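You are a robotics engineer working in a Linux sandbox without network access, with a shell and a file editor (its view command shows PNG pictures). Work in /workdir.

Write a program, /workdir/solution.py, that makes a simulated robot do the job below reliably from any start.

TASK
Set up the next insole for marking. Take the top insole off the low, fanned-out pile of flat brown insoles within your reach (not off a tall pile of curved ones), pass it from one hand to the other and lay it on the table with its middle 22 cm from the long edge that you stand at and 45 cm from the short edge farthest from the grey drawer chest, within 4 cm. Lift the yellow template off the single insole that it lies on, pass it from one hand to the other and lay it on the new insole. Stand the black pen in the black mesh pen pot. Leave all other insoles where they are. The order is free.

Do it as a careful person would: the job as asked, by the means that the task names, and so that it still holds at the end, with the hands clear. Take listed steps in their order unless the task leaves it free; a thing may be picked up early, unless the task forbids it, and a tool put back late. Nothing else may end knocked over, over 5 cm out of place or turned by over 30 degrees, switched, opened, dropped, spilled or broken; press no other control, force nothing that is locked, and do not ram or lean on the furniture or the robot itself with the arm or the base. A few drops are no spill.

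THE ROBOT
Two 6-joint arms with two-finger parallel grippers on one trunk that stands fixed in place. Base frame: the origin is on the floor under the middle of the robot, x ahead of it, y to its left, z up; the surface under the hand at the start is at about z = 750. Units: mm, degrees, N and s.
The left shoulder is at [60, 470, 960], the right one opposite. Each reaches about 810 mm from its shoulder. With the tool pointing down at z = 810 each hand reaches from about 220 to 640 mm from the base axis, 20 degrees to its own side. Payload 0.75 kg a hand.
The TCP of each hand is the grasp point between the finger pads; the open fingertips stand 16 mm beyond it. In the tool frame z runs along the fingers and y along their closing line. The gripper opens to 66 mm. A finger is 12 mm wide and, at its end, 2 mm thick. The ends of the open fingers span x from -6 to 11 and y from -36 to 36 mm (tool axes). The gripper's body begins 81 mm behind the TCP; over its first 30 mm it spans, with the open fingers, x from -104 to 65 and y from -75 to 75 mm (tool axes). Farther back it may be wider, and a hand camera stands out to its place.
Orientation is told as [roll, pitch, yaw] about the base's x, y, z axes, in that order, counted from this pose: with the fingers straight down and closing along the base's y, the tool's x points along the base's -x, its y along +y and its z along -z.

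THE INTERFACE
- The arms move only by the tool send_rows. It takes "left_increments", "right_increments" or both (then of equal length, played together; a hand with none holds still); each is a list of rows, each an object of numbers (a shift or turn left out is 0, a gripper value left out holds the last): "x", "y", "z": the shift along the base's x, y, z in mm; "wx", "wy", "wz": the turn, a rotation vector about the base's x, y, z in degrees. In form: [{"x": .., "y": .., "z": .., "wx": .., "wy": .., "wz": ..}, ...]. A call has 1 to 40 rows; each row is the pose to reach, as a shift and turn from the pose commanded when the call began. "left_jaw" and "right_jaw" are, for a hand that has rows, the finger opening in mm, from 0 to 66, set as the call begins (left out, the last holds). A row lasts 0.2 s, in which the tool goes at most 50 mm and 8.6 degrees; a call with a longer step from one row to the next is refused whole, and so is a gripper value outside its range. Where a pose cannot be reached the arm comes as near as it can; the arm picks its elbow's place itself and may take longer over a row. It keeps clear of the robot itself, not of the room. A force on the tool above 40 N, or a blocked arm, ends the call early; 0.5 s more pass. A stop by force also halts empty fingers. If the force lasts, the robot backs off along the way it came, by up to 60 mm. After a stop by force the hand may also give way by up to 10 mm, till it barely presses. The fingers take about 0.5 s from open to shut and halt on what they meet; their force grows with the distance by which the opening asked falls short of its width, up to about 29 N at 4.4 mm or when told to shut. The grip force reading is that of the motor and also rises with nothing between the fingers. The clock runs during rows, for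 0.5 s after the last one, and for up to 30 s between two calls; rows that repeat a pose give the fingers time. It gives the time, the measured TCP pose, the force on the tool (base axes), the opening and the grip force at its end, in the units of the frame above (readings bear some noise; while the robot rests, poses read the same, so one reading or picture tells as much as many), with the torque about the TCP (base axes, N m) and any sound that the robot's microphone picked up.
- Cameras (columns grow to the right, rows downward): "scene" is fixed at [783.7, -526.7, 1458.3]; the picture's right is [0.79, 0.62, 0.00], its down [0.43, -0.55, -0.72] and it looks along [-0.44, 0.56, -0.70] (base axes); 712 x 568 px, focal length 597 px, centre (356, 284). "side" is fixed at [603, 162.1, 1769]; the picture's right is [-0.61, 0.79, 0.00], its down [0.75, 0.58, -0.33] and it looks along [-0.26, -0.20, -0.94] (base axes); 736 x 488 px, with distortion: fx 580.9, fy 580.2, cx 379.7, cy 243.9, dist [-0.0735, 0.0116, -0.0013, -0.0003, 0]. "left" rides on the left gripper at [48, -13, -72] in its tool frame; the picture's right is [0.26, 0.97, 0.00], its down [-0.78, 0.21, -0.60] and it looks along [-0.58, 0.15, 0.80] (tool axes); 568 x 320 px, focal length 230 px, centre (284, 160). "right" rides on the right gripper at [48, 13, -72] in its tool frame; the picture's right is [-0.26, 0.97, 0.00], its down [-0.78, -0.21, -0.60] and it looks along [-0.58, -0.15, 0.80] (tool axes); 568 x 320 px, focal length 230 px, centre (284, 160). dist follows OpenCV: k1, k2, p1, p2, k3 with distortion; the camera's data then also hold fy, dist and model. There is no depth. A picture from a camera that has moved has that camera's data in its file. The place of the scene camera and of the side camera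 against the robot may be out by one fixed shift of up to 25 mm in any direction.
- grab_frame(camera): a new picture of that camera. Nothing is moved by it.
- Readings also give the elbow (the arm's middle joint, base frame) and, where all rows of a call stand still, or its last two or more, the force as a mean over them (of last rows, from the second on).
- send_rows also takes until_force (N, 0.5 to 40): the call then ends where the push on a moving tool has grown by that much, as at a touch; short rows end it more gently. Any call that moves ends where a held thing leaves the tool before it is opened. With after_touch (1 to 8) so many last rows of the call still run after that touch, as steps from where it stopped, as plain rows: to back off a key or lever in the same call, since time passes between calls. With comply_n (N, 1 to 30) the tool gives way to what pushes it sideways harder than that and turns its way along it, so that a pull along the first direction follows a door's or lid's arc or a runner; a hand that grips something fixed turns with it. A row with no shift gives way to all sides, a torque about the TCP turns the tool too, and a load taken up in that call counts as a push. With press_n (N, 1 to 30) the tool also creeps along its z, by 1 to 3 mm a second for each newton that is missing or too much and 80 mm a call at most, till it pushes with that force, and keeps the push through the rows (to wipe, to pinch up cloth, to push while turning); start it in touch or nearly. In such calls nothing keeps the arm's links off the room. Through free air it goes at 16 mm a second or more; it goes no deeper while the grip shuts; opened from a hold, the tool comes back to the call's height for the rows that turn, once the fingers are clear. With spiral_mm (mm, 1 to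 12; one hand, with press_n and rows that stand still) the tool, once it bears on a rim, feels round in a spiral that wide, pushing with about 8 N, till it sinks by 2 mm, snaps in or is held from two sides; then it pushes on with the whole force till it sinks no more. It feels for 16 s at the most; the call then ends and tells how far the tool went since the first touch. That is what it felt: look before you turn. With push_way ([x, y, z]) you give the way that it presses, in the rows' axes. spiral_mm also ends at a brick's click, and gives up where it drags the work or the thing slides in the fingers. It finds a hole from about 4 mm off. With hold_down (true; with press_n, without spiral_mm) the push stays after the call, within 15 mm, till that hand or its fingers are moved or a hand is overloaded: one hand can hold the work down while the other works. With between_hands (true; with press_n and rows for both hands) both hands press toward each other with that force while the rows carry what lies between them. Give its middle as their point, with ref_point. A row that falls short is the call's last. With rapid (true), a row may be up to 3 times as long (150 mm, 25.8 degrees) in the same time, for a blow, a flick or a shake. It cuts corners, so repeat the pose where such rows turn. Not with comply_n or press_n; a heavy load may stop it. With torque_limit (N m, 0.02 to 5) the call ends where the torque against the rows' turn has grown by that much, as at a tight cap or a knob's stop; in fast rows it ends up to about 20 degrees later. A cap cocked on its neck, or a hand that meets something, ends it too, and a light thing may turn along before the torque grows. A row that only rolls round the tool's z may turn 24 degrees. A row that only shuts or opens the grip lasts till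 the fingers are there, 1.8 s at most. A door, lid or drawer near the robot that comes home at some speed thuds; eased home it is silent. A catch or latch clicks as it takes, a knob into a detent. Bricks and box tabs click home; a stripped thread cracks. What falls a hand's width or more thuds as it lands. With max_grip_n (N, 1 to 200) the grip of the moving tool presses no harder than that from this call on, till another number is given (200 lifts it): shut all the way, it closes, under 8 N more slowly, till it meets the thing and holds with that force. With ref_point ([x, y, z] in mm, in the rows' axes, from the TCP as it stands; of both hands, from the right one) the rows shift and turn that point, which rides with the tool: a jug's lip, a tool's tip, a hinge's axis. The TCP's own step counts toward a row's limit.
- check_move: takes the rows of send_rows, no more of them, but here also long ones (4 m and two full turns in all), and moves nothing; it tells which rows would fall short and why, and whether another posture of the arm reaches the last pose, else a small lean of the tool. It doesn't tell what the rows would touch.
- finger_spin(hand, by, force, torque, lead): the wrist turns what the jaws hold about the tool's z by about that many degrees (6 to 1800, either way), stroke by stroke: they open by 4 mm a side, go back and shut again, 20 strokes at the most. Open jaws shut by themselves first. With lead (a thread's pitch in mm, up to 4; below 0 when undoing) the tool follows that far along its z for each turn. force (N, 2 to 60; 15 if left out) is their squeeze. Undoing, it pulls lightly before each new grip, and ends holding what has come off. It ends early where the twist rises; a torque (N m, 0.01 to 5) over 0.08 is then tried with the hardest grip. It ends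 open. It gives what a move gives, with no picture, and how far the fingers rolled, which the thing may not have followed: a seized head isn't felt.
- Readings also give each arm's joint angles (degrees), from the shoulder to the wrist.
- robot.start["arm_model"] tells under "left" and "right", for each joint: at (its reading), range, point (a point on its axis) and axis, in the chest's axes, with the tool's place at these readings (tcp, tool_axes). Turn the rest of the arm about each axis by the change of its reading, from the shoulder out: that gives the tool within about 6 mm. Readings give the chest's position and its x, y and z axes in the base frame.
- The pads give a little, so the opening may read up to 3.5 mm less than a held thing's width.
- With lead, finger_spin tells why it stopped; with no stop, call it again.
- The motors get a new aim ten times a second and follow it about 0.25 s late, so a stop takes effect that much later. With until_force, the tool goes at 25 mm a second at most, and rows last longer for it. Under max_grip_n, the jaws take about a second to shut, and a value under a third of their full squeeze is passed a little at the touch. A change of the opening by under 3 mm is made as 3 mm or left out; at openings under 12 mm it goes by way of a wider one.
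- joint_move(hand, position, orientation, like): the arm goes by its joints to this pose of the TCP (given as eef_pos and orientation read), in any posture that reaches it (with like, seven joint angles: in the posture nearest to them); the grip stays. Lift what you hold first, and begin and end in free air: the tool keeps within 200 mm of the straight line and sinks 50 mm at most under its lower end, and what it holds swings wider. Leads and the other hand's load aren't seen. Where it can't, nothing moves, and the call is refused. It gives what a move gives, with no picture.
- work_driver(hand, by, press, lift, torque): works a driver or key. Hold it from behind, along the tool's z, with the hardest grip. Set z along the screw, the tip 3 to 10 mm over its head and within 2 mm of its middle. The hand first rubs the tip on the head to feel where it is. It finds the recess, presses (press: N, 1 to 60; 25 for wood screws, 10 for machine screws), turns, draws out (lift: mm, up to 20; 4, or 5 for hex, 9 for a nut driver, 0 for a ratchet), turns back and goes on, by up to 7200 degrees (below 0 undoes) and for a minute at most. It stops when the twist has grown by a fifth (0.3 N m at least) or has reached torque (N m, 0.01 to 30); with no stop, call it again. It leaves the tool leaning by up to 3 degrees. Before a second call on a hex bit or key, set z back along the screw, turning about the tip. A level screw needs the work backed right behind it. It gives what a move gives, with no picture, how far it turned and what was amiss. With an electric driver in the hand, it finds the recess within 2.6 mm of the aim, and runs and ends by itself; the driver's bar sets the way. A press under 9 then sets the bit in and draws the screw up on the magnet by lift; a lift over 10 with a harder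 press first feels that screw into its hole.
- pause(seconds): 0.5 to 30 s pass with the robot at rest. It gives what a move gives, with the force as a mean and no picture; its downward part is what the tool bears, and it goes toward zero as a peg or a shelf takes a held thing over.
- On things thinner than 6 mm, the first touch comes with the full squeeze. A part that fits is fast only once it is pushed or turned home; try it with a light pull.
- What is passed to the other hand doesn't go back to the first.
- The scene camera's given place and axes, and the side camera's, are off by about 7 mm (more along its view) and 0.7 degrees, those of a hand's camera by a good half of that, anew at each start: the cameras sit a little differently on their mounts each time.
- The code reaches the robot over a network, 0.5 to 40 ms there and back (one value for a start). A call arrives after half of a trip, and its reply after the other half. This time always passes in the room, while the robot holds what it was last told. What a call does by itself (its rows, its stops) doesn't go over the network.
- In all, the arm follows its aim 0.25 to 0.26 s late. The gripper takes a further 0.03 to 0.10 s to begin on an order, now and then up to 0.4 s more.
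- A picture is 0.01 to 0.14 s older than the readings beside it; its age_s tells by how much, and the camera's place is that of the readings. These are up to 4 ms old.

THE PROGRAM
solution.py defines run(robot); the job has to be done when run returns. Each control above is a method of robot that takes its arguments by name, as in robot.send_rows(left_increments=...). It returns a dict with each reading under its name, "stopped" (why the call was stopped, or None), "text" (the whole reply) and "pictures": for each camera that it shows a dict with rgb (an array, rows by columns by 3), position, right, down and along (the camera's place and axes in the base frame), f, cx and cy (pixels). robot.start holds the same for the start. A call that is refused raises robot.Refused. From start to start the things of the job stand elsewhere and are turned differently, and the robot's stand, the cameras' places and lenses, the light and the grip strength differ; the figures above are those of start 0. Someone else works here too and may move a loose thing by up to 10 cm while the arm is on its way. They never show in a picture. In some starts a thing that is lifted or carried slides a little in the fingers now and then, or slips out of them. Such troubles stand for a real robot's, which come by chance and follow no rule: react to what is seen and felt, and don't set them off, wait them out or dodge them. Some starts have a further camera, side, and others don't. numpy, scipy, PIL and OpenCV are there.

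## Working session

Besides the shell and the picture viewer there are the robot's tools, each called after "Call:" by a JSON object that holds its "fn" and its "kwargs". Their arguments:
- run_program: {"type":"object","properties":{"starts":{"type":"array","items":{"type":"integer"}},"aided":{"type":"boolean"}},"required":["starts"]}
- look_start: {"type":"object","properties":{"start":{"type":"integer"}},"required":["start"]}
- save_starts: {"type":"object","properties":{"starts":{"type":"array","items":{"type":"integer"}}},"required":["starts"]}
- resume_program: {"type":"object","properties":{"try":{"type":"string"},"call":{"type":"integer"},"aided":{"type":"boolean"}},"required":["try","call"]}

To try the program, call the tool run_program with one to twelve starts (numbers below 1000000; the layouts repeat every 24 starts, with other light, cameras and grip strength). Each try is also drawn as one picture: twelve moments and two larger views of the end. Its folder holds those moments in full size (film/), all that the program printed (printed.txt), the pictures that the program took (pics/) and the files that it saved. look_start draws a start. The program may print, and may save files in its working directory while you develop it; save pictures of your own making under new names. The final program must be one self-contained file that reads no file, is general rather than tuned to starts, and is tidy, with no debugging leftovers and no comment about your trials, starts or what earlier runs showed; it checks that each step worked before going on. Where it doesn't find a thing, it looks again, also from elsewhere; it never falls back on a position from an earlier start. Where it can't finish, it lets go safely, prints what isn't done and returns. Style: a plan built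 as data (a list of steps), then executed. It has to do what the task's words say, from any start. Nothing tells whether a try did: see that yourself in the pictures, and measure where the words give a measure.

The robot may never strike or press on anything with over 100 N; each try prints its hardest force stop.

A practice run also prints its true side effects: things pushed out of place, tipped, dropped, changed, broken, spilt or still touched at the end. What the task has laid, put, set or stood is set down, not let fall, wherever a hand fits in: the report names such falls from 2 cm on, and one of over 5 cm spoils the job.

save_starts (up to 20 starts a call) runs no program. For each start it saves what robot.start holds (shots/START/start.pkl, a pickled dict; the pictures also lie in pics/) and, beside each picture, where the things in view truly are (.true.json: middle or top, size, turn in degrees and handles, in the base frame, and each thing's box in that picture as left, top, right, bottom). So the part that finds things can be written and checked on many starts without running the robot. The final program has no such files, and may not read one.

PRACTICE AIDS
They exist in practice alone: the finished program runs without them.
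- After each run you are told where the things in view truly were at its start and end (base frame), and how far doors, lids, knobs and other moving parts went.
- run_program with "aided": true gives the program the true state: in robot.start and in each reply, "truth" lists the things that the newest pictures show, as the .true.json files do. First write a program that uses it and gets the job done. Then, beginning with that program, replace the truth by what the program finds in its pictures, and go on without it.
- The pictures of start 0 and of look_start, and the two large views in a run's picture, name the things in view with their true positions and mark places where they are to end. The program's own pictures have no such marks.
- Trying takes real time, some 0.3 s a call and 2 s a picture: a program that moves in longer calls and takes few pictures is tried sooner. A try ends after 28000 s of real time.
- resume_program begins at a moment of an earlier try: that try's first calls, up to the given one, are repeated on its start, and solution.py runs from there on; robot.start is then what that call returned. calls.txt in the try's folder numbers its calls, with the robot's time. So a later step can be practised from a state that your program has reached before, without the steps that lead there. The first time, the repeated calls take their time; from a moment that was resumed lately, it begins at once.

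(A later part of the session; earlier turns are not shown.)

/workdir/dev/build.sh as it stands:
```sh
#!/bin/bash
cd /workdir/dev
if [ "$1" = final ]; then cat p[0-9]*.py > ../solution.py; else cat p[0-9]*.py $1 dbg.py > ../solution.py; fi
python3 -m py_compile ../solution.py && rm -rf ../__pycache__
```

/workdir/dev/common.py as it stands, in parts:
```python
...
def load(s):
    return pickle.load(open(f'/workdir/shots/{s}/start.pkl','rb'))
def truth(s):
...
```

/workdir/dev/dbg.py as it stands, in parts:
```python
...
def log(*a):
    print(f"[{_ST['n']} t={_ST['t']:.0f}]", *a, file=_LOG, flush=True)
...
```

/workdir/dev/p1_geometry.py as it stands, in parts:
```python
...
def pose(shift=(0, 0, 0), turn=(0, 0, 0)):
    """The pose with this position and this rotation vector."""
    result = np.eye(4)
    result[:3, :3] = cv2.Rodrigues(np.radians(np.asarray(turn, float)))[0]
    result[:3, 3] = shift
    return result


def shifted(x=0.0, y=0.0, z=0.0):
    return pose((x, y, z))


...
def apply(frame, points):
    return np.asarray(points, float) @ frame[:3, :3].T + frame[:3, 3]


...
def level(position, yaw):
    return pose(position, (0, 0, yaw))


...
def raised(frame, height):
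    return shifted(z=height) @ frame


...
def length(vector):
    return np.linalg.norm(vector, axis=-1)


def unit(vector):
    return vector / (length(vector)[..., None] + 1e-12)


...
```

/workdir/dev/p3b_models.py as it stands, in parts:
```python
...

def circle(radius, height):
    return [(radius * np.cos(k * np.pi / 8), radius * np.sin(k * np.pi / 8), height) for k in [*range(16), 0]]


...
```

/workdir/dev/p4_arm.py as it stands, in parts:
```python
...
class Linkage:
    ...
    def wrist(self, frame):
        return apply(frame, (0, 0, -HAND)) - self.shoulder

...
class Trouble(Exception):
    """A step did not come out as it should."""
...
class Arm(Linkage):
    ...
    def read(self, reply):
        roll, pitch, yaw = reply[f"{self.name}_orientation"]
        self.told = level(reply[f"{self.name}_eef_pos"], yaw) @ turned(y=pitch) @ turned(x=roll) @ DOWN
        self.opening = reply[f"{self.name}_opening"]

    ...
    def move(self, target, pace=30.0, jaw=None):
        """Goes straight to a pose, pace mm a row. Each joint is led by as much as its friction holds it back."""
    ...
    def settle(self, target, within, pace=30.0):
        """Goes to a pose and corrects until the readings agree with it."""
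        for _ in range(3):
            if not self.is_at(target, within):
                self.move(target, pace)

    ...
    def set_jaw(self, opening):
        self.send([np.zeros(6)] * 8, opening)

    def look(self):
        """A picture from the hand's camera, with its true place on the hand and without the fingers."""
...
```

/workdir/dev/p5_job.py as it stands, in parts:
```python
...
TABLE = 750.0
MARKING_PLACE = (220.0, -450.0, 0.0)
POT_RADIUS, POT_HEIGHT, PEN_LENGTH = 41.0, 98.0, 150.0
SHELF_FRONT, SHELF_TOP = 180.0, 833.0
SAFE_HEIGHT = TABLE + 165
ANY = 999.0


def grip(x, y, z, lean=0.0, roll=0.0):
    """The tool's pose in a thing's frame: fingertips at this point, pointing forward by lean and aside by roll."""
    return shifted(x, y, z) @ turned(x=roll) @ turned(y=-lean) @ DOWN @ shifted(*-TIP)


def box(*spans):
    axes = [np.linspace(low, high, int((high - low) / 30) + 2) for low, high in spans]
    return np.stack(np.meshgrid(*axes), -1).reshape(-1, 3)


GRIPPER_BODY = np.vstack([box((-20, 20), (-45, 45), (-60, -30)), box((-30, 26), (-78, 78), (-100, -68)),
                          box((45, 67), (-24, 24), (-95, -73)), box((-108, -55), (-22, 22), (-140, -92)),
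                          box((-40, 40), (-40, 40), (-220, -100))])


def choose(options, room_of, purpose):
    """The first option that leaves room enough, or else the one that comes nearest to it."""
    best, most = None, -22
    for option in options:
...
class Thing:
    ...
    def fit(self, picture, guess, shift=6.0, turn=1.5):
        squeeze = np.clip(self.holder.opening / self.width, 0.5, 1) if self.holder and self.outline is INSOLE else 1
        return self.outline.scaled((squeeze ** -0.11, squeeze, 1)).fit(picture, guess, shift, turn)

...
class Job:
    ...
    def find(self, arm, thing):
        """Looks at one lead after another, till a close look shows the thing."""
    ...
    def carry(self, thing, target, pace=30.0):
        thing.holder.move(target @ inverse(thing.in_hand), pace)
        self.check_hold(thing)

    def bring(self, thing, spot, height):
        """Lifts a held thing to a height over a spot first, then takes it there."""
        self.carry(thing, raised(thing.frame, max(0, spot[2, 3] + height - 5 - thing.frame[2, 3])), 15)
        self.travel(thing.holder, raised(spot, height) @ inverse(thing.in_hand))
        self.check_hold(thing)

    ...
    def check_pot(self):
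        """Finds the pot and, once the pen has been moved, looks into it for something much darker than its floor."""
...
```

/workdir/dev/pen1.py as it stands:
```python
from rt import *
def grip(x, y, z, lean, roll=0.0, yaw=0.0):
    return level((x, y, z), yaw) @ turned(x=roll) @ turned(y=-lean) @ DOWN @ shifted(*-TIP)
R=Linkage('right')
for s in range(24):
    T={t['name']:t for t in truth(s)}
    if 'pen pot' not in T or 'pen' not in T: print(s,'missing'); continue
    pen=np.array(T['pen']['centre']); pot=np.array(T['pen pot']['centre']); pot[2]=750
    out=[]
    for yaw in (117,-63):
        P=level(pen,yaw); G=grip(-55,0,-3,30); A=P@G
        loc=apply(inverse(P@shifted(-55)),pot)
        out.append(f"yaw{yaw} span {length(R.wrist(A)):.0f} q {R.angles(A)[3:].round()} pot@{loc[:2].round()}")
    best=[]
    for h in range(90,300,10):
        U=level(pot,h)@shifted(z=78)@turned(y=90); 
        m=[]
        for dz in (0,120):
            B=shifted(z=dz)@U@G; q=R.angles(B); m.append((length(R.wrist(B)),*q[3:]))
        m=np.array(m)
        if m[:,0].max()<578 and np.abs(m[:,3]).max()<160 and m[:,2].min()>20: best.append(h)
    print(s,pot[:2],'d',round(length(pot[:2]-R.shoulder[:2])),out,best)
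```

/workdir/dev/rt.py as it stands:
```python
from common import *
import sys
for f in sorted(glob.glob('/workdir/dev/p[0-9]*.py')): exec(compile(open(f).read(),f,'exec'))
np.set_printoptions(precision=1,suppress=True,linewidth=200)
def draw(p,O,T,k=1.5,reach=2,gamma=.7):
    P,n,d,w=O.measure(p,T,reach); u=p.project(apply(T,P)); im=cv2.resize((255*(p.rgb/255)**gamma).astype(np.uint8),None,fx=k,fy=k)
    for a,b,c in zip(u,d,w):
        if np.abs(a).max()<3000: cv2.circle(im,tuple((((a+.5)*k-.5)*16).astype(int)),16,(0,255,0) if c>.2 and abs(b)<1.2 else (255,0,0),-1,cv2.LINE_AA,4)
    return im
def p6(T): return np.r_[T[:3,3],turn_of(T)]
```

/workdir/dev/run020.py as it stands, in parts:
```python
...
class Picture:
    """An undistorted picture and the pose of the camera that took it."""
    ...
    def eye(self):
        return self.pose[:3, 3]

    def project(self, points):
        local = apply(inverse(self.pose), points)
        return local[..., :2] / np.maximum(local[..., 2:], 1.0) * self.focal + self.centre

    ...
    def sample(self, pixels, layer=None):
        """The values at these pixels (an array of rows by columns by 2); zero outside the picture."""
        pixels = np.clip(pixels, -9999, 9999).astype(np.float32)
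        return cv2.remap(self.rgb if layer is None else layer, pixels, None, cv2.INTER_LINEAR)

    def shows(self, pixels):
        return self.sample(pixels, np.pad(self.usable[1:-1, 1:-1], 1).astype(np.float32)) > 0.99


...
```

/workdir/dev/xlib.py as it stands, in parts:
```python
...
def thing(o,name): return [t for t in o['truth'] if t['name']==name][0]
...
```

```bash
cd /workdir/dev && sed -n 311,600p p5_job.py; cat dbg.py; cat q1.py
```

```text
    def room_in_pot(self, stance):
        return self.room(self.right, [raised(stance, 130), stance, stance @ shifted(z=-50)])

    def take_pen(self):
        arm, pen = self.right, self.pen
        if pen.holder:
            return
        pen.frame = levelled(pen.frame)
        holds = [turned(z=end) @ grip(-52, 0, 0, lean) for end in (0, 180) for lean in (15, 25, 5, -5)]
        hold = choose(holds, lambda hold: min(self.room(arm, [raised(pen.frame @ hold, 120), pen.frame @ hold]),
                                              max(map(self.room_in_pot, self.stances(hold)))), "take the pen")
        self.travel(arm, raised(pen.frame @ hold, 120))
        self.track(arm, pen, 6, 0.5)
        self.approach(arm, pen, raised(hold, 45), 6, turn=0.5)
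        arm.move(pen.frame @ raised(hold, 14), 10, jaw=36)
        self.track(arm, pen, (3, 3, 3), 0.5)
        arm.move(pen.frame @ raised(hold, 6), 5)
        arm.touch_down(20)
        self.shut_on(arm, pen)
        self.carry(pen, raised(pen.frame, 25), 8)
        self.carry(pen, raised(pen.frame, 130))

    def poise_pen(self):
        """Sights the pot and brings the pen over it; gives the tool's pose to go to, and whether the pot shows below."""
        arm, pen, pot = self.right, self.pen, self.pot
        stance = choose(self.stances(inverse(pen.in_hand)), self.room_in_pot, "reach into the pot")
        views = [raised(stance, 100) @ shifted(z=-back) @ turned(y=-pitch) for back in (140, 105) for pitch in (25, 15)]
        self.travel(arm, choose(views, lambda view: self.room(arm, [view]), "look at the pen pot"))
        self.check_hold(pen)
        expected, (seen, share) = pot.frame, pot.best_match(arm.look(), pot.frame)
        if share < 0.4 or apart(seen, expected) > 40:
            raise Trouble("the pen pot is not where it was")
        self.note(arm, pot, seen)
        stance = shifted(*pot.frame[:2, 3] - expected[:2, 3]) @ stance
        entry = shifted(*-12 * unit(stance[:2, 2])) @ raised(stance, 120)
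        arm.move(raised(entry, 15))
        arm.settle(entry, 4, 10)
        self.check_hold(pen)
        seen, share = pot.fit(arm.look(), pot.frame)
        return stance, share > 0.25 and apart(seen, pot.frame) < 15

    def stand_pen(self):
        """The fingers may hide the pot from above; then a second sight of it in the same place has to do."""
        stance, shown = self.poise_pen()
        if not shown:
            stance, _ = self.poise_pen()
        self.carry(self.pen, raised(stance, 14) @ self.pen.in_hand, 10)
        self.let_go(self.pen, 36)
        self.pot_top = TABLE + PEN_LENGTH + 30

    def check_pot(self):
        """Finds the pot and, once the pen has been moved, looks into it for something much darker than its floor."""
        arm, pen, pot = self.right, self.pen, self.pot
        self.find(arm, pot)
        if pen.holder or pen.origin is None:
            return
        picture = arm.look()
        space = np.zeros_like(picture.usable)
        rings = picture.project(apply(pot.frame, circle(36, 3) + circle(36, POT_HEIGHT) + circle(47, 130)))
        cv2.fillConvexPoly(space, cv2.convexHull(rings.round().astype(np.int32)), 1)
        light = cv2.medianBlur(picture.rgb.mean(-1).astype(np.uint8), 7)
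        floor = np.median(picture.sample(picture.project(apply(pot.frame, [circle(22, 3)])), light))
        pen.placed = light[(space & picture.usable) > 0].min(initial=255) < 0.47 * floor
        self.pot_top = TABLE + (PEN_LENGTH + 30 if pen.placed else POT_HEIGHT)

    # ------------------------------------------------------------ the insole and the template

    def hand_for(self, piece):
        return self.right if piece.passed else self.left

    def find_piece(self, piece):
        self.find(self.hand_for(piece), piece)

    def line_up(self, arm, piece, y):
        """Brings the fingertips to y in a piece's frame; by the shoulder's swing if it can, which sticks the least."""
        across = piece.frame[:3, 1]
        swing = unit(np.cross((0, 0, 1), arm.wrist(arm.pose)))
        way = swing / (swing @ across) if abs(swing @ across) > 0.5 else across
        for _ in range(4):
            tips = self.track(arm, piece)
            if abs(y - tips[1, 3]) < 0.9:
                break
            arm.move(shifted(*way * (y - tips[1, 3])) @ arm.pose, 5)
        return inverse(piece.frame) @ arm.pose @ shifted(*TIP)

    def take(self, piece):
        """Pinches a piece by its edges. Where the fingers barely span it, one goes down first and leads the other."""
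        if piece.holder:
            return
        arm, (x, y, lowest, highest, leans, roll) = self.hand_for(piece), piece.pinches[piece.passed]
        places = [piece.frame, self.goal] if piece.passed else [piece.frame]
        lean = choose(leans, lambda lean: min(self.room(arm, [place @ grip(x, y, 6, lean)]) for place in places),
                      f"take the {piece.name}")
        aside = y - 0.4 * roll
        self.travel(arm, piece.frame @ grip(x, aside, 55, lean, roll), jaw=min(66, piece.width + 16))
        self.track(arm, piece)
        tips = self.approach(arm, piece, grip(x, aside, 27, lean, roll), 5)
        for height, across in ((17, aside), (10 + 0.1 * max(lean, 0), y)):
            arm.move(raised(arm.pose, height - tips[2, 3]), 5)
            tips = self.line_up(arm, piece, across)
        if roll and piece.frame[2, 3] < TABLE + 15:
            arm.move(piece.frame @ grip(x, y, 5, lean), 5)
            tips = self.track(arm, piece)
        ends = [(0, side * arm.opening / 2, 0) for side in (-1, 1)]
        arm.touch_down(apply(tips, ends)[:, 2].max() - lowest, 3)
        if apply(self.track(arm, piece), ends)[:, 2].max() > highest:
            raise Trouble(f"a finger stands on the {piece.name}")
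        self.shut_on(arm, piece)
        self.carry(piece, raised(piece.frame, 25), 8)

    def present(self, piece, hold):
        """Holds a piece out for the other hand. If it has tipped in the fingers, its toe is dabbed on the table."""
        giver, taker = self.left, self.right
        height = max(piece.frame[2, 3] - 3, TABLE + 62)
        forward = max(self.goal[0, 3] - 140, SHELF_FRONT + 240)
        spots = [level((forward, self.goal[1, 3] + aside, height), yaw)
                 for aside in range(75, 300, 15) for yaw in (20, 10)]
        spot = choose(spots, lambda spot: min(self.room(giver, [spot @ inverse(piece.in_hand)]) - 8,
                                              self.room(taker, [spot @ hold @ shifted(z=-80), spot @ hold])),
                      f"pass the {piece.name}")
        self.bring(piece, spot, 8)
        for _ in range(3):
            giver.settle(spot @ inverse(piece.in_hand), 4)
            self.check_hold(piece)
            if self.regard(piece) < 5.5:
                return
            self.carry(piece, raised(spot, TABLE + 15 - height) @ turned(y=7.5), 8)
            self.carry(piece, spot, 8)
        raise Trouble(f"the {piece.name} hangs askew in the left hand")

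    def hand_over(self, piece):
        if piece.passed:
            return
        giver, taker, hold = self.left, self.right, grip(*piece.heel, 45)
        self.present(piece, hold)
        taker.move(shifted(-20, -70, 40) @ piece.frame @ hold @ shifted(z=-90), jaw=66)
        taker.move(raised(piece.frame @ hold @ shifted(z=-80), 10))
        seen, share = piece.fit(taker.look(), piece.frame, 12, 3)
        if share < 0.45:
            raise Trouble(f"the {piece.name} is not in the left hand")
        piece.frame = taker.trim(seen, piece.frame, (10, 8, 6, 2.5, 2.5, 3))
        self.approach(taker, piece, hold @ shifted(z=-28), 6, turn=0.7)
        self.approach(taker, piece, hold, 5, 8, turn=0.2)
        self.shut_on(taker, piece)
        piece.passed = True
        giver.set_jaw(66)
        giver.move(shifted(5, 0, 25) @ giver.pose, 6)
        giver.move(shifted(10, 60, 80) @ giver.pose)
        self.park(giver)

    def hover(self, piece, spots):
        """Brings a piece over the first of these spots that there is room on, with its toe clear; gives that spot."""
        height = 50 + 3.5 * max(self.regard(piece) - 3, 0)
        spot = choose(spots, lambda spot: self.room_for(piece.holder, piece, spot, inverse(piece.in_hand)),
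                      f"lay the {piece.name} down")
        self.bring(piece, spot, height)
        return spot

    def lower(self, piece, spot):
        self.carry(piece, raised(spot, 25), 10)
        self.regard(piece)
        self.carry(piece, raised(spot, 12), 6)
        self.let_go(piece, 32)

    def lay_insole(self):
        spots = [self.goal @ level((x, y, 0), yaw) for x, y in ((4, 2), (4, 15), (-8, 2))
                 for yaw in (5, 12, -5, 20, -15, 30, -30, 45, 60, 75)]
        self.lower(self.insole, self.hover(self.insole, spots))

    def lay_template(self):
        insole = self.insole
        spot = self.hover(self.template, [raised(levelled(insole.frame), 5)])
        seen, share = insole.fit(self.right.look(), insole.frame, 10, 2)
        insole.placed = share > 0.4 and apart(seen, insole.frame) < 25
        if not insole.placed:
            raise Trouble("the insole is not where it was laid")
        self.lower(self.template, level(np.r_[seen[:2, 3], spot[2, 3]], heading(seen)))

    def check_insole(self):
        self.find(self.right, self.insole)
        miss = apart(self.insole.frame, self.goal)
        self.insole.placed = miss < 25
        if not self.insole.placed:
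            raise Trouble(f"the insole lies {miss:.0f} mm from its place")

    def check_template(self):
        """Looks for the insole round the template's edges, and whether both are on the marking place."""
        insole, template = self.insole, self.template
        self.find(self.right, template)
        seen, share = insole.fit(self.right.look(), raised(template.frame, -3), 8, 3)
        if share < 0.4 or apart(seen, template.frame) > 18:
            raise Trouble("the template does not lie squarely on the insole")
        insole.frame = seen
        insole.placed = template.placed = apart(seen, self.goal) < 30
        if not insole.placed:
            raise Trouble("the insole has been moved, with the template on it")

    # ------------------------------------------------------------ after trouble

    def recover(self):
        """Notes what has been lost, lifts what is still held, and takes each empty hand out of the way."""
        for arm in (self.right, self.left):
            with contextlib.suppress(Trouble, self.robot.Refused):
                arm.ease_off()
                arm.set_jaw(None)
                thing = next((thing for thing in self.loose if thing.holder is arm), None)
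                if thing and arm.opening > 0.3 * thing.width:
                    thing.mishaps += 1
                    lowest = apply(arm.pose @ thing.in_hand, thing.outline.points)[:, 2].min()
                    clear = TABLE + (POT_HEIGHT + 30 if thing is self.pen else 50)
                    self.carry(thing, raised(arm.pose @ thing.in_hand, max(0, clear - lowest)), 10)
                    continue
                if thing:
                    below = levelled(arm.pose @ thing.in_hand)
                    thing.frame, thing.holder = raised(below, TABLE - below[2, 3]), None
                arm.set_jaw(66)
                if arm.pose[2, 3] < SAFE_HEIGHT - 20:
                    self.withdraw(arm)
                self.park(arm)

    def put_aside(self, thing):
        """Sets a held thing down: where it came from if it has not changed hands, or else well off to the right."""
        arm, hold = thing.holder, inverse(thing.in_hand)
        anchor = self.goal if thing.passed else level(thing.origin[:3, 3], 0)
        spare = [anchor @ level((x, y, 0), yaw) for y in range(-250, -461, -70) for x in (0, 70, 140)
                 for yaw in (0, -25, 25)]
        spots = [thing.origin] * (not thing.passed) + spare * (arm is self.right)
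        spot = choose(spots, lambda spot: self.room_for(arm, thing, spot, hold), f"put the {thing.name} down")
        self.bring(thing, spot, 130 if thing is self.pen else 90)
        self.carry(thing, raised(spot, 20), 10)
        self.let_go(thing, 45)

    def free_hands(self, wanted=None):
        """Sets down what is held, but for the wanted thing until it has given trouble twice."""
        for thing in self.loose:
            if thing.holder and (thing is not wanted or thing.mishaps > 1):
                self.put_aside(thing)

    def uncover_insole(self):
        """Takes the template away if it has been laid on or near the marking place."""
        template = self.template
        if template.passed and not template.holder and apart(template.frame, self.goal) < 180:
            self.find_piece(template)
            self.take(template)


# ---------------------------------------------------------------- the plan

Part = namedtuple("Part", "aim thing needs steps")
ATTEMPTS = 6


def make_plan(job):
    """The parts of the job, each with its steps. When a part is repeated, a step that is done already does nothing."""
    left, right, pen, insole, template = job.left, job.right, job.pen, job.insole, job.template
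    return [
        Part("stand the pen in the pot", pen, [], [
            (job.free_hands, pen), (job.park, left), (job.check_camera, right), (job.check_pot,),
            (job.find, right, pen), (job.take_pen,), (job.stand_pen,), (job.check_pot,)]),
        Part("lay the insole on the marking place", insole, [], [
            (job.uncover_insole,), (job.free_hands, insole), (job.find_goal,), (job.find_piece, insole),
            (job.take, insole), (job.hand_over, insole), (job.lay_insole,), (job.check_insole,)]),
        Part("lay the template on the insole", template, [insole], [
            (job.free_hands, template), (job.find_piece, template), (job.take, template),
            (job.hand_over, template), (job.lay_template,), (job.check_pot,), (job.check_template,)])]


def run(robot):
    """Works at the first part that is not seen to hold, again and again; a later check may reopen an earlier part."""
    job = Job(robot)
    plan, attempts = make_plan(job), Counter()

    def is_due(part):
        return not part.thing.placed and attempts[part.aim] < ATTEMPTS and all(thing.placed for thing in part.needs)

    while part := next(filter(is_due, plan), None):
        attempts[part.aim] += 1
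        try:
            for action, *arguments in part.steps:
                if not part.thing.placed:
                    action(*arguments)
        except (Trouble, robot.Refused) as trouble:
            print(f"Trying to {part.aim}: {trouble}")
            job.recover()
    undone = [part.aim for part in plan if not part.thing.placed]
    if undone:
        with contextlib.suppress(Trouble, robot.Refused):
            job.free_hands()
        job.recover()
    print("Not done: " + "; ".join(undone) if undone else "All done.")


# ---- development only
import pickle, time, sys
np.set_printoptions(precision=1, suppress=True, linewidth=220)
_LOG = open("log.txt", "w"); _FITS = []; _PICS = {}; _ST = {"n": 0, "t": 0, "truth": {}, "pic": 0}
def log(*a):
    print(f"[{_ST['n']} t={_ST['t']:.0f}]", *a, file=_LOG, flush=True)
def p6(T): return np.r_[T[:3, 3], turn_of(T)]
def t6(T): return np.r_[T[:3, 3], turn_of(T @ DOWN)]
class Spy:
    def __init__(s, r):
        s.r, s.start, s.Refused = r, r.start, r.Refused; s.see(r.start)
    def see(s, o):
        _ST["t"] = o.get("t", _ST["t"])
        for t in o.get("truth", []) or []: _ST["truth"][t["name"]] = t
    def __getattr__(s, k):
        def f(**a):
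            o = getattr(s.r, k)(**a); _ST["n"] += 1; s.see(o); _ST["last"] = o
            for key in o:
                if "reach" in key or "sound" in key or "slip" in key or (key == "stopped" and o[key]): log("!!", key, o[key])
            if o.get("stopped"): log("TEXT", o["text"][:300].replace("\n", " | "))
            if k == "grab_frame":
                _ST["pic"] += 1
                for c, p in o["pictures"].items(): p["num"] = _ST["n"]; p["cam"] = c; _PICS[_ST["n"]] = p
                if o.get("truth") and _ST.get("watch"):
                    now = " ".join("%s(%d,%d,%d y%d t%d)" % (t["name"].split()[-1][:3], *t["centre"], t.get("yaw", 0), t.get("tilt", 0)) for t in o["truth"] if t["name"] in _ST["watch"] and t["centre"][2] >= _ST.get("zmin", 0))
                    if now != _ST.get("was"): log("  truth", now)
                    _ST["was"] = now
            return o
        return f
_move = Arm.move; _MOVES = []
def _m(self, target, *a, **k):
    d = length(difference(self.pose, target)[:3])
    try: _move(self, target, *a, **k)
    finally:
        log(self.name[0], f"move {d:.0f} ->", t6(target), "err", difference(target, self.pose), "F", _ST["last"].get(self.name + "_force"), "op", self.opening)
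Arm.move = _m
_jaw = Arm.set_jaw
def _j(self, o, *a, **k):
    p = self.pose; r = _jaw(self, o, *a, **k); log(self.name[0], "jaw", o, "->", self.opening, _ST["last"].get(self.name + "_grasp_force"), "moved", difference(p, self.pose)); return r
Arm.set_jaw = _j
_pinit = Picture.__init__
def _pi(self, data): _pinit(self, data); self.num = data.get("num", 0); self.raw = data
Picture.__init__ = _pi
_fit = Outline.fit
def _f(self, picture, guess, *a, **k):
    T, q = _fit(self, picture, guess, *a, **k); name = {brown: "ins", yellow: "tpl", tabletop: "corner"}.get(self.colour) or ("pot" if self.grain == 2 else "pen")
    log("  fit", name, "pic", picture.num, p6(T), "d", difference(guess, T), f"q={q:.2f}")
    _FITS.append((name, picture.num, picture.raw, picture.pose.copy(), picture.usable, guess, T, q, self.points)); return T, q
Outline.fit = _f
def _wrap(name):
    f = getattr(Job, name)
    def g(self, *a, **k):
        _ST["job"] = self
        if name not in ("track", "regard"): log("==", name, *[getattr(x, "name", "") for x in a])
        r = f(self, *a, **k)
        if name == "track": log("  rel", t6(r))
        if name == "regard": log("  tip %.1f" % r)
        if name == "check_pot": log("  pen placed", self.pen.placed)
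        if name == "find" and a[1].frame is not None: log("  found", a[1].name, p6(a[1].frame), "cal %.2f" % a[0].mount_share)
        if name == "find_goal": log("  goal", p6(self.goal))
        return r
    setattr(Job, name, g)
for _n in "find track find_goal take_pen stand_pen check_pot take hand_over lay_insole lay_template let_go check_insole check_template recover put_aside regard".split(): _wrap(_n)
_tr = Arm.trim
def _t2(self, seen, true, spread):
    r = _tr(self, seen, true, spread)
    if min(spread) < 100: log("  trim", difference(seen, true), "left", difference(r, true), "skew", self.skew)
    return r
Arm.trim = _t2
_td = Arm.touch_down
def _t(self, *a, **k):
    z = self.told[2, 3]; r = _td(self, *a, **k); log("touch_down", round(z - self.told[2, 3], 1), r, t6(self.pose)); return r
Arm.touch_down = _t
_ti = Trouble.__init__
def _tt(self, *a): _ti(self, *a); log("TROUBLE", *a)
Trouble.__init__ = _tt
_ST["watch"] = ("right insole", "pen", "pen pot", "left marking template")
_run = run
def run(robot):
    try: _run(Spy(robot))
    except Trouble as e: print("TROUBLE", e)
    finally: pickle.dump((_FITS, _MOVES, _PICS), open("fits.pkl", "wb")); print("calls", _ST["n"], "pics", _ST["pic"], "t", _ST["t"])
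from rt import *
import re,time
TH,CL,NM=eval(sys.argv[1])
def pen_shows(picture, pot):
    """How clearly both dark ends of a pen show that leans in the pot, whichever way it does."""
    feet = [(x, y, 4) for x in range(-36, 37, 4) for y in range(-36, 37, 4) if np.hypot(x, y) < 37]
    foot, rest = apply(pot, list(itertools.product(feet, circle(36, POT_HEIGHT, 60)))).transpose(1, 0, 2)[:, :, None]
    axis = unit(rest - foot)
    light = np.log(cv2.GaussianBlur(picture.rgb.mean(-1), (0, 0), 1) + 12)
    free = picture.usable.copy()
    rings = picture.project(apply(pot, [circle(40.5, 95), circle(40, 2)]))
    cv2.polylines(free, rings.round().astype(np.int32), True, 0, TH)

    def darkness(marks):
        points = foot + axis * marks[:, None]
        aside = unit(np.cross(axis, points - picture.eye))
        left, middle, right = (picture.sample(picture.project(points + k * aside), light) for k in (-9, 0, 9))
        counts = picture.sample(picture.project(points), free)
        return (np.clip(np.minimum(left, right) - middle, -0.2, CL) * counts).sum(1) / np.maximum(counts.sum(1), NM)

    grip, label = np.arange(14, 52, 4), np.r_[104:130:3, 141:149:3]
    return max(np.minimum(darkness(grip), darkness(label)).max(),
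               np.minimum(darkness(PEN_LENGTH - grip), darkness(PEN_LENGTH - label)).max())
def circle(radius, height, count=16):
    return [(radius * np.cos(angle), radius * np.sin(angle), height) for angle in np.linspace(0,2*np.pi,count+1)]
if __name__=='__main__':
  pos=[];neg=[]
  for r in sorted(glob.glob('/workdir/runs/01[89]_*')+glob.glob('/workdir/runs/02[013]_*')):
    F,M,PICS=pickle.load(open(r+'/fits.pkl','rb')); L=open(r+'/log.txt').read()
    st=int(re.findall(r'\[(\d+) t=\d+\] == let_go pen',L)[-1])
    for n in map(int,re.findall(r'\[(\d+) t=\d+\]   found pen pot',L)):
        f=max([f for f in F if f[1]==n],key=lambda f:f[7]); p=Picture(f[2]); p.pose=f[3]; p.usable=f[4]
        t=time.time(); v=pen_shows(p,f[6]); (pos if n>st else neg).append((round(float(v),2),r[-11:],n))
  print(time.time()-t); print(sorted(pos)[:8],len(pos)); print(sorted(neg)[-8:],len(neg))
```

```bash
cd /workdir/dev && cp p5_job.py old5c.txt && python3 - <<'E'
import re
s=open('p3b_models.py').read()
s=s.replace('''def circle(radius, height):
    return [(radius * np.cos(k * np.pi / 8), radius * np.sin(k * np.pi / 8), height) for k in [*range(16), 0]]
''','''def circle(radius, height, count=16):
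    angles = 2 * np.pi / count * np.r_[:count, 0]
    return [(radius * np.cos(angle), radius * np.sin(angle), height) for angle in angles]
''')
s=s.rstrip('\n')+'''
POT_RADIUS, POT_HEIGHT, PEN_LENGTH = 41.0, 98.0, 150.0


def pen_in_pot(picture, pot):
    """How clearly a picture shows both dark ends of a pen that leans in the pot, whichever way it leans."""
    feet = [(x, y, 4) for x in range(-36, 37, 4) for y in range(-36, 37, 4) if np.hypot(x, y) < 37]
    pairs = apply(pot, list(itertools.product(feet, circle(36, POT_HEIGHT, 60))))
    foot, axis = pairs[:, :1], unit(pairs[:, 1:] - pairs[:, :1])
    light = np.log(cv2.GaussianBlur(picture.rgb.mean(-1), (0, 0), 1) + 12)
    rings = picture.project(apply(pot, [circle(40.5, 95), circle(40, 2)]))
    clear = cv2.polylines(picture.usable.copy(), rings.round().astype(np.int32), True, 0, 9)

    def darkness(marks):
        points = foot + axis * marks[:, None]
        aside = unit(np.cross(axis, points - picture.eye))
        left, middle, right = (picture.sample(picture.project(points + k * aside), light) for k in (-9, 0, 9))
        counts = picture.sample(picture.project(points), clear)
        return (np.clip(np.minimum(left, right) - middle, -0.2, 0.6) * counts).sum(1) / np.maximum(counts.sum(1), 6)

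    front, back = np.arange(14, 52, 4), np.r_[104:130:3, 141:149:3]
    return max(np.minimum(darkness(front), darkness(back)).max(),
               np.minimum(darkness(PEN_LENGTH - front), darkness(PEN_LENGTH - back)).max())
'''
open('p3b_models.py','w').write(s)
s=open('p5_job.py').read()
s=s.replace("POT_RADIUS, POT_HEIGHT, PEN_LENGTH = 41.0, 98.0, 150.0\n","")
a=s.index('    def check_pot(self):'); b=s.index('    # ------------------------------------------------------------ the insole and the template')
s=s[:a]+'''    def check_pot(self):
        """Finds the pot and, once the pen has been moved, looks for the pen in it; if need be from a second place."""
        arm, pen, pot = self.right, self.pen, self.pot
        self.find(arm, pot)
        if pen.holder or pen.origin is None:
            return
        back = -unit(arm.wrist(arm.pose) * (1, 1, 0))
        for view in (arm.pose, shifted(*70 * back) @ arm.pose):
            arm.settle(view, 10)
            picture = arm.look()
            pen.placed = pen_in_pot(picture, pot.fit(picture, pot.frame)[0]) > 0.16
            if pen.placed:
                break
        self.pot_top = TABLE + (PEN_LENGTH + 30 if pen.placed else POT_HEIGHT)

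'''+s[b:]
s=s.replace('''        self.carry(piece, raised(piece.frame, 25), 8)

    def present''','''        self.carry(piece, raised(piece.frame, 55), 8)

    def present''')
s=s.replace('''        giver, taker = self.left, self.right
        height = max(piece.frame[2, 3] - 3, TABLE + 62)
        forward''','''        giver, taker, height = self.left, self.right, TABLE + 63
        forward''')
s=s.replace("self.bring(piece, spot, 8)","self.bring(piece, spot, max(8, piece.frame[2, 3] - height))")
s=s.replace('"""Sights the pot and brings the pen over it; gives the tool\'s pose to go to, and whether the pot shows below."""','"""Sights the pot and brings the pen over it; gives the pose to go down to, and whether the pot shows."""')
open('p5_job.py','w').write(s)
s=open('dbg.py').read()
s=s.replace('_ST["watch"] =','''_pip = pen_in_pot
def pen_in_pot(picture, pot):
    v = _pip(picture, pot); log("  pen_in_pot pic", picture.num, "%.2f" % v); return v
_ST["watch"] =''')
open('dbg.py','w').write(s)
E
mv pen1.py old_pen1.txt; cat rt.py sm.py; ./build.sh ""; cat > q3.py <<'E'
from rt import *
import re,time
pos=[];neg=[]
for r in sorted(glob.glob('/workdir/runs/01[89]_*')+glob.glob('/workdir/runs/02[013]_*')):
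    F,M,PICS=pickle.load(open(r+'/fits.pkl','rb')); L=open(r+'/log.txt').read()
    st=int(re.findall(r'\[(\d+) t=\d+\] == let_go pen',L)[-1])
    for n in map(int,re.findall(r'\[(\d+) t=\d+\]   found pen pot',L)):
        f=max([f for f in F if f[1]==n],key=lambda f:f[7]); p=Picture(f[2]); p.pose=f[3]; p.usable=f[4]
        t=time.time(); v=pen_in_pot(p,f[6]); (pos if n>st else neg).append((round(float(v),2),r[-11:],n))
print(time.time()-t); print(sorted(pos)[:8],len(pos)); print(sorted(neg)[-8:],len(neg))
E
python3 q3.py
```

```text
from common import *
import sys
for f in sorted(glob.glob('/workdir/dev/p[0-9]*.py')): exec(compile(open(f).read(),f,'exec'))
np.set_printoptions(precision=1,suppress=True,linewidth=200)
def draw(p,O,T,k=1.5,reach=2,gamma=.7):
    P,n,d,w=O.measure(p,T,reach); u=p.project(apply(T,P)); im=cv2.resize((255*(p.rgb/255)**gamma).astype(np.uint8),None,fx=k,fy=k)
    for a,b,c in zip(u,d,w):
        if np.abs(a).max()<3000: cv2.circle(im,tuple((((a+.5)*k-.5)*16).astype(int)),16,(0,255,0) if c>.2 and abs(b)<1.2 else (255,0,0),-1,cv2.LINE_AA,4)
    return im
def p6(T): return np.r_[T[:3,3],turn_of(T)]
import sys,glob,re,numpy as np
for r in sorted(glob.glob('/workdir/runs/'+sys.argv[1]+'*')):
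    L=open(r+'/log.txt').read().split('\n'); out=r.split('/')[-1]+':'; rel=''; ph=''
    for i,l in enumerate(L):
        t=re.sub(r' +',' ',l).replace('[ ','[').replace(' ]',']')
        if '== ' in t and 'find' not in t: ph=t.split('== ')[1]
        if '== put_aside' in t: out+=' ASIDE'
        if ' rel ' in t: rel=t.split('rel ')[1]
        if ' tip ' in t and abs(float(t.split('tip ')[1]))>5: out+=' TIP'+t.split('tip ')[1]
        if 'pen placed False' in t and 'take_pen' in ''.join(L[:i]): out+=' NOPEN'
        if 'jaw 0 ' in t: out+=f" {ph.replace('hand_over','ho').replace('take','tk').replace('insole','I').replace('template','T').strip()}({' '.join('%.0f'%float(v) for v in rel[1:].split()[:3])}|{t.split('-> ')[1].split()[0]})"
        if 'touch_down' in t and 'let_go' in ph: out+=' td%.0f'%float(t.split('touch_down ')[1].split()[0])
        if 'TROUBLE' in t or ('!!' in t and 'stopped' not in t): out+='\n     '+t[:150]+'\n    '
    print(out)
0.272982120513916
[(0.17, '020_start23', 43), (0.19, '018_start10', 47), (0.2, '019_start44', 43), (0.22, '/018_start5', 44), (0.26, '020_start27', 41), (0.3, '020_start20', 42), (0.3, '023_start20', 42), (0.33, '023_start18', 158)] 40
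[(0.09, '023_start18', 6), (0.1, '/018_start4', 6), (0.1, '019_start37', 6), (0.1, '023_start26', 6), (0.11, '020_start20', 6), (0.12, '019_start38', 6), (0.12, '021_start20', 6), (0.12, '023_start20', 6)] 35
```

```bash
cd /workdir/dev && cat > mkinj.py <<'E'
import sys,pickle
# usage: mkinj.py start:mode[,dx,dy,yaw] ...
tab={}
for a in sys.argv[1:]:
    s,m=a.split(':'); m=m.split(',')
    st=pickle.load(open(f'/workdir/shots/{s}/start.pkl','rb'))
    tab[tuple(st['left_eef_pos'])+tuple(st['right_eef_pos'])]=(m[0],*map(float,m[1:]))
open('inj.py','w').write('\n\n# ---- fault injection (development only)\n_TAB='+repr(tab)+'''
_I={"done":set()}
def _once(k):
    if k in _I["done"]: return False
    _I["done"].add(k); log("INJECT",k,_I["m"]); return True
def _hook(name,before=None,after=None):
    f=getattr(Job,name)
    def g(self,*a,**k):
        if before: before(self,*a)
        r=f(self,*a,**k)
        if after: after(self,*a)
        return r
    setattr(Job,name,g)
def _setup(self,robot):
    p=np.r_[robot.start["left_eef_pos"],robot.start["right_eef_pos"]]
    m=_TAB[min(_TAB,key=lambda k:length(np.array(k)-p))]; _I["m"]=m[0]; _I["d"]=level((m[1],m[2],0),m[3]) if len(m)>1 else np.eye(4); print("MODE",m)
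_hook("__init__",_setup)
def _wrong(self):
    if _I["m"] in "ABC" and _once("wrong"): _I["goal"]=self.goal; self.goal=self.goal@_I["d"]
_hook("lay_insole",_wrong)
def _A(self):
    if _I["m"]=="A" and _once("A"): self.goal=_I["goal"]
_hook("check_insole",_A)
def _B(self):
    if _I["m"]=="B" and _once("B"): self.goal=_I["goal"]; self.insole.frame=self.goal@level((4,2,0),5)
_hook("lay_template",_B)
def _C(self):
    if _I["m"]=="C" and _once("C"): self.goal=_I["goal"]; self.template.frame=self.goal@level((4,2,4),5)
_hook("check_template",_C)
def _drop(self,thing,low=None):
    arm=thing.holder
    self.carry(thing,thing.frame@_I["d"])
    if low: self.carry(thing,raised(thing.frame,TABLE+low-thing.frame[2,3]))
    arm.set_jaw(66); arm.move(arm.pose@shifted(z=-15)); arm.set_jaw(0); raise Trouble("injected slip")
def _DG(self,piece,*a):
    if (_I["m"],piece.name) in (("D","insole"),("G","template")) and _once("drop"): _drop(self,piece)
_hook("present",None,_DG)
def _EF(self,piece,*a):
    if (_I["m"],piece.name) in (("E","insole"),("F","template")) and _once("drop"): _drop(self,piece)
_hook("hand_over",None,_EF)
def _H(self):
    if _I["m"]=="H" and _once("drop"): _drop(self,self.pen,60)
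    if _I["m"]=="I" and _once("pot"): self.pot.frame=self.pot.frame@_I["d"]
_hook("take_pen",None,_H)
def _J(self,*a):
    t=a[0] if a else self.pen
    if _I["m"]=="J" and _once(t.name): t.frame=t.frame@_I["d"]
_hook("take_pen",_J); _hook("take",_J)
''')
E
python3 mkinj.py 0:A,50,-60,15 1:B,-40,70,-10 2:C,60,50,10 3:D,0,0,0 4:E,0,0,0 5:F,0,0,0 6:G,0,0,0 7:H,0,-40,20 8:I,50,70,0 9:J,-30,-70,10 && ./build.sh inj.py; cat lg.sh
```

```text
#!/bin/bash
# lg.sh RUN from to
awk -v a="$2" -v b="$3" '{n=substr($1,2)+0; if(n>=a && n<=b) print}' /workdir/runs/$1/log.txt | sed -E 's/ +/ /g; s/\[ /[/g; s/ \]/]/g; s/ t=[0-9]+\]/]/' | cut -c1-${4:-170}
```

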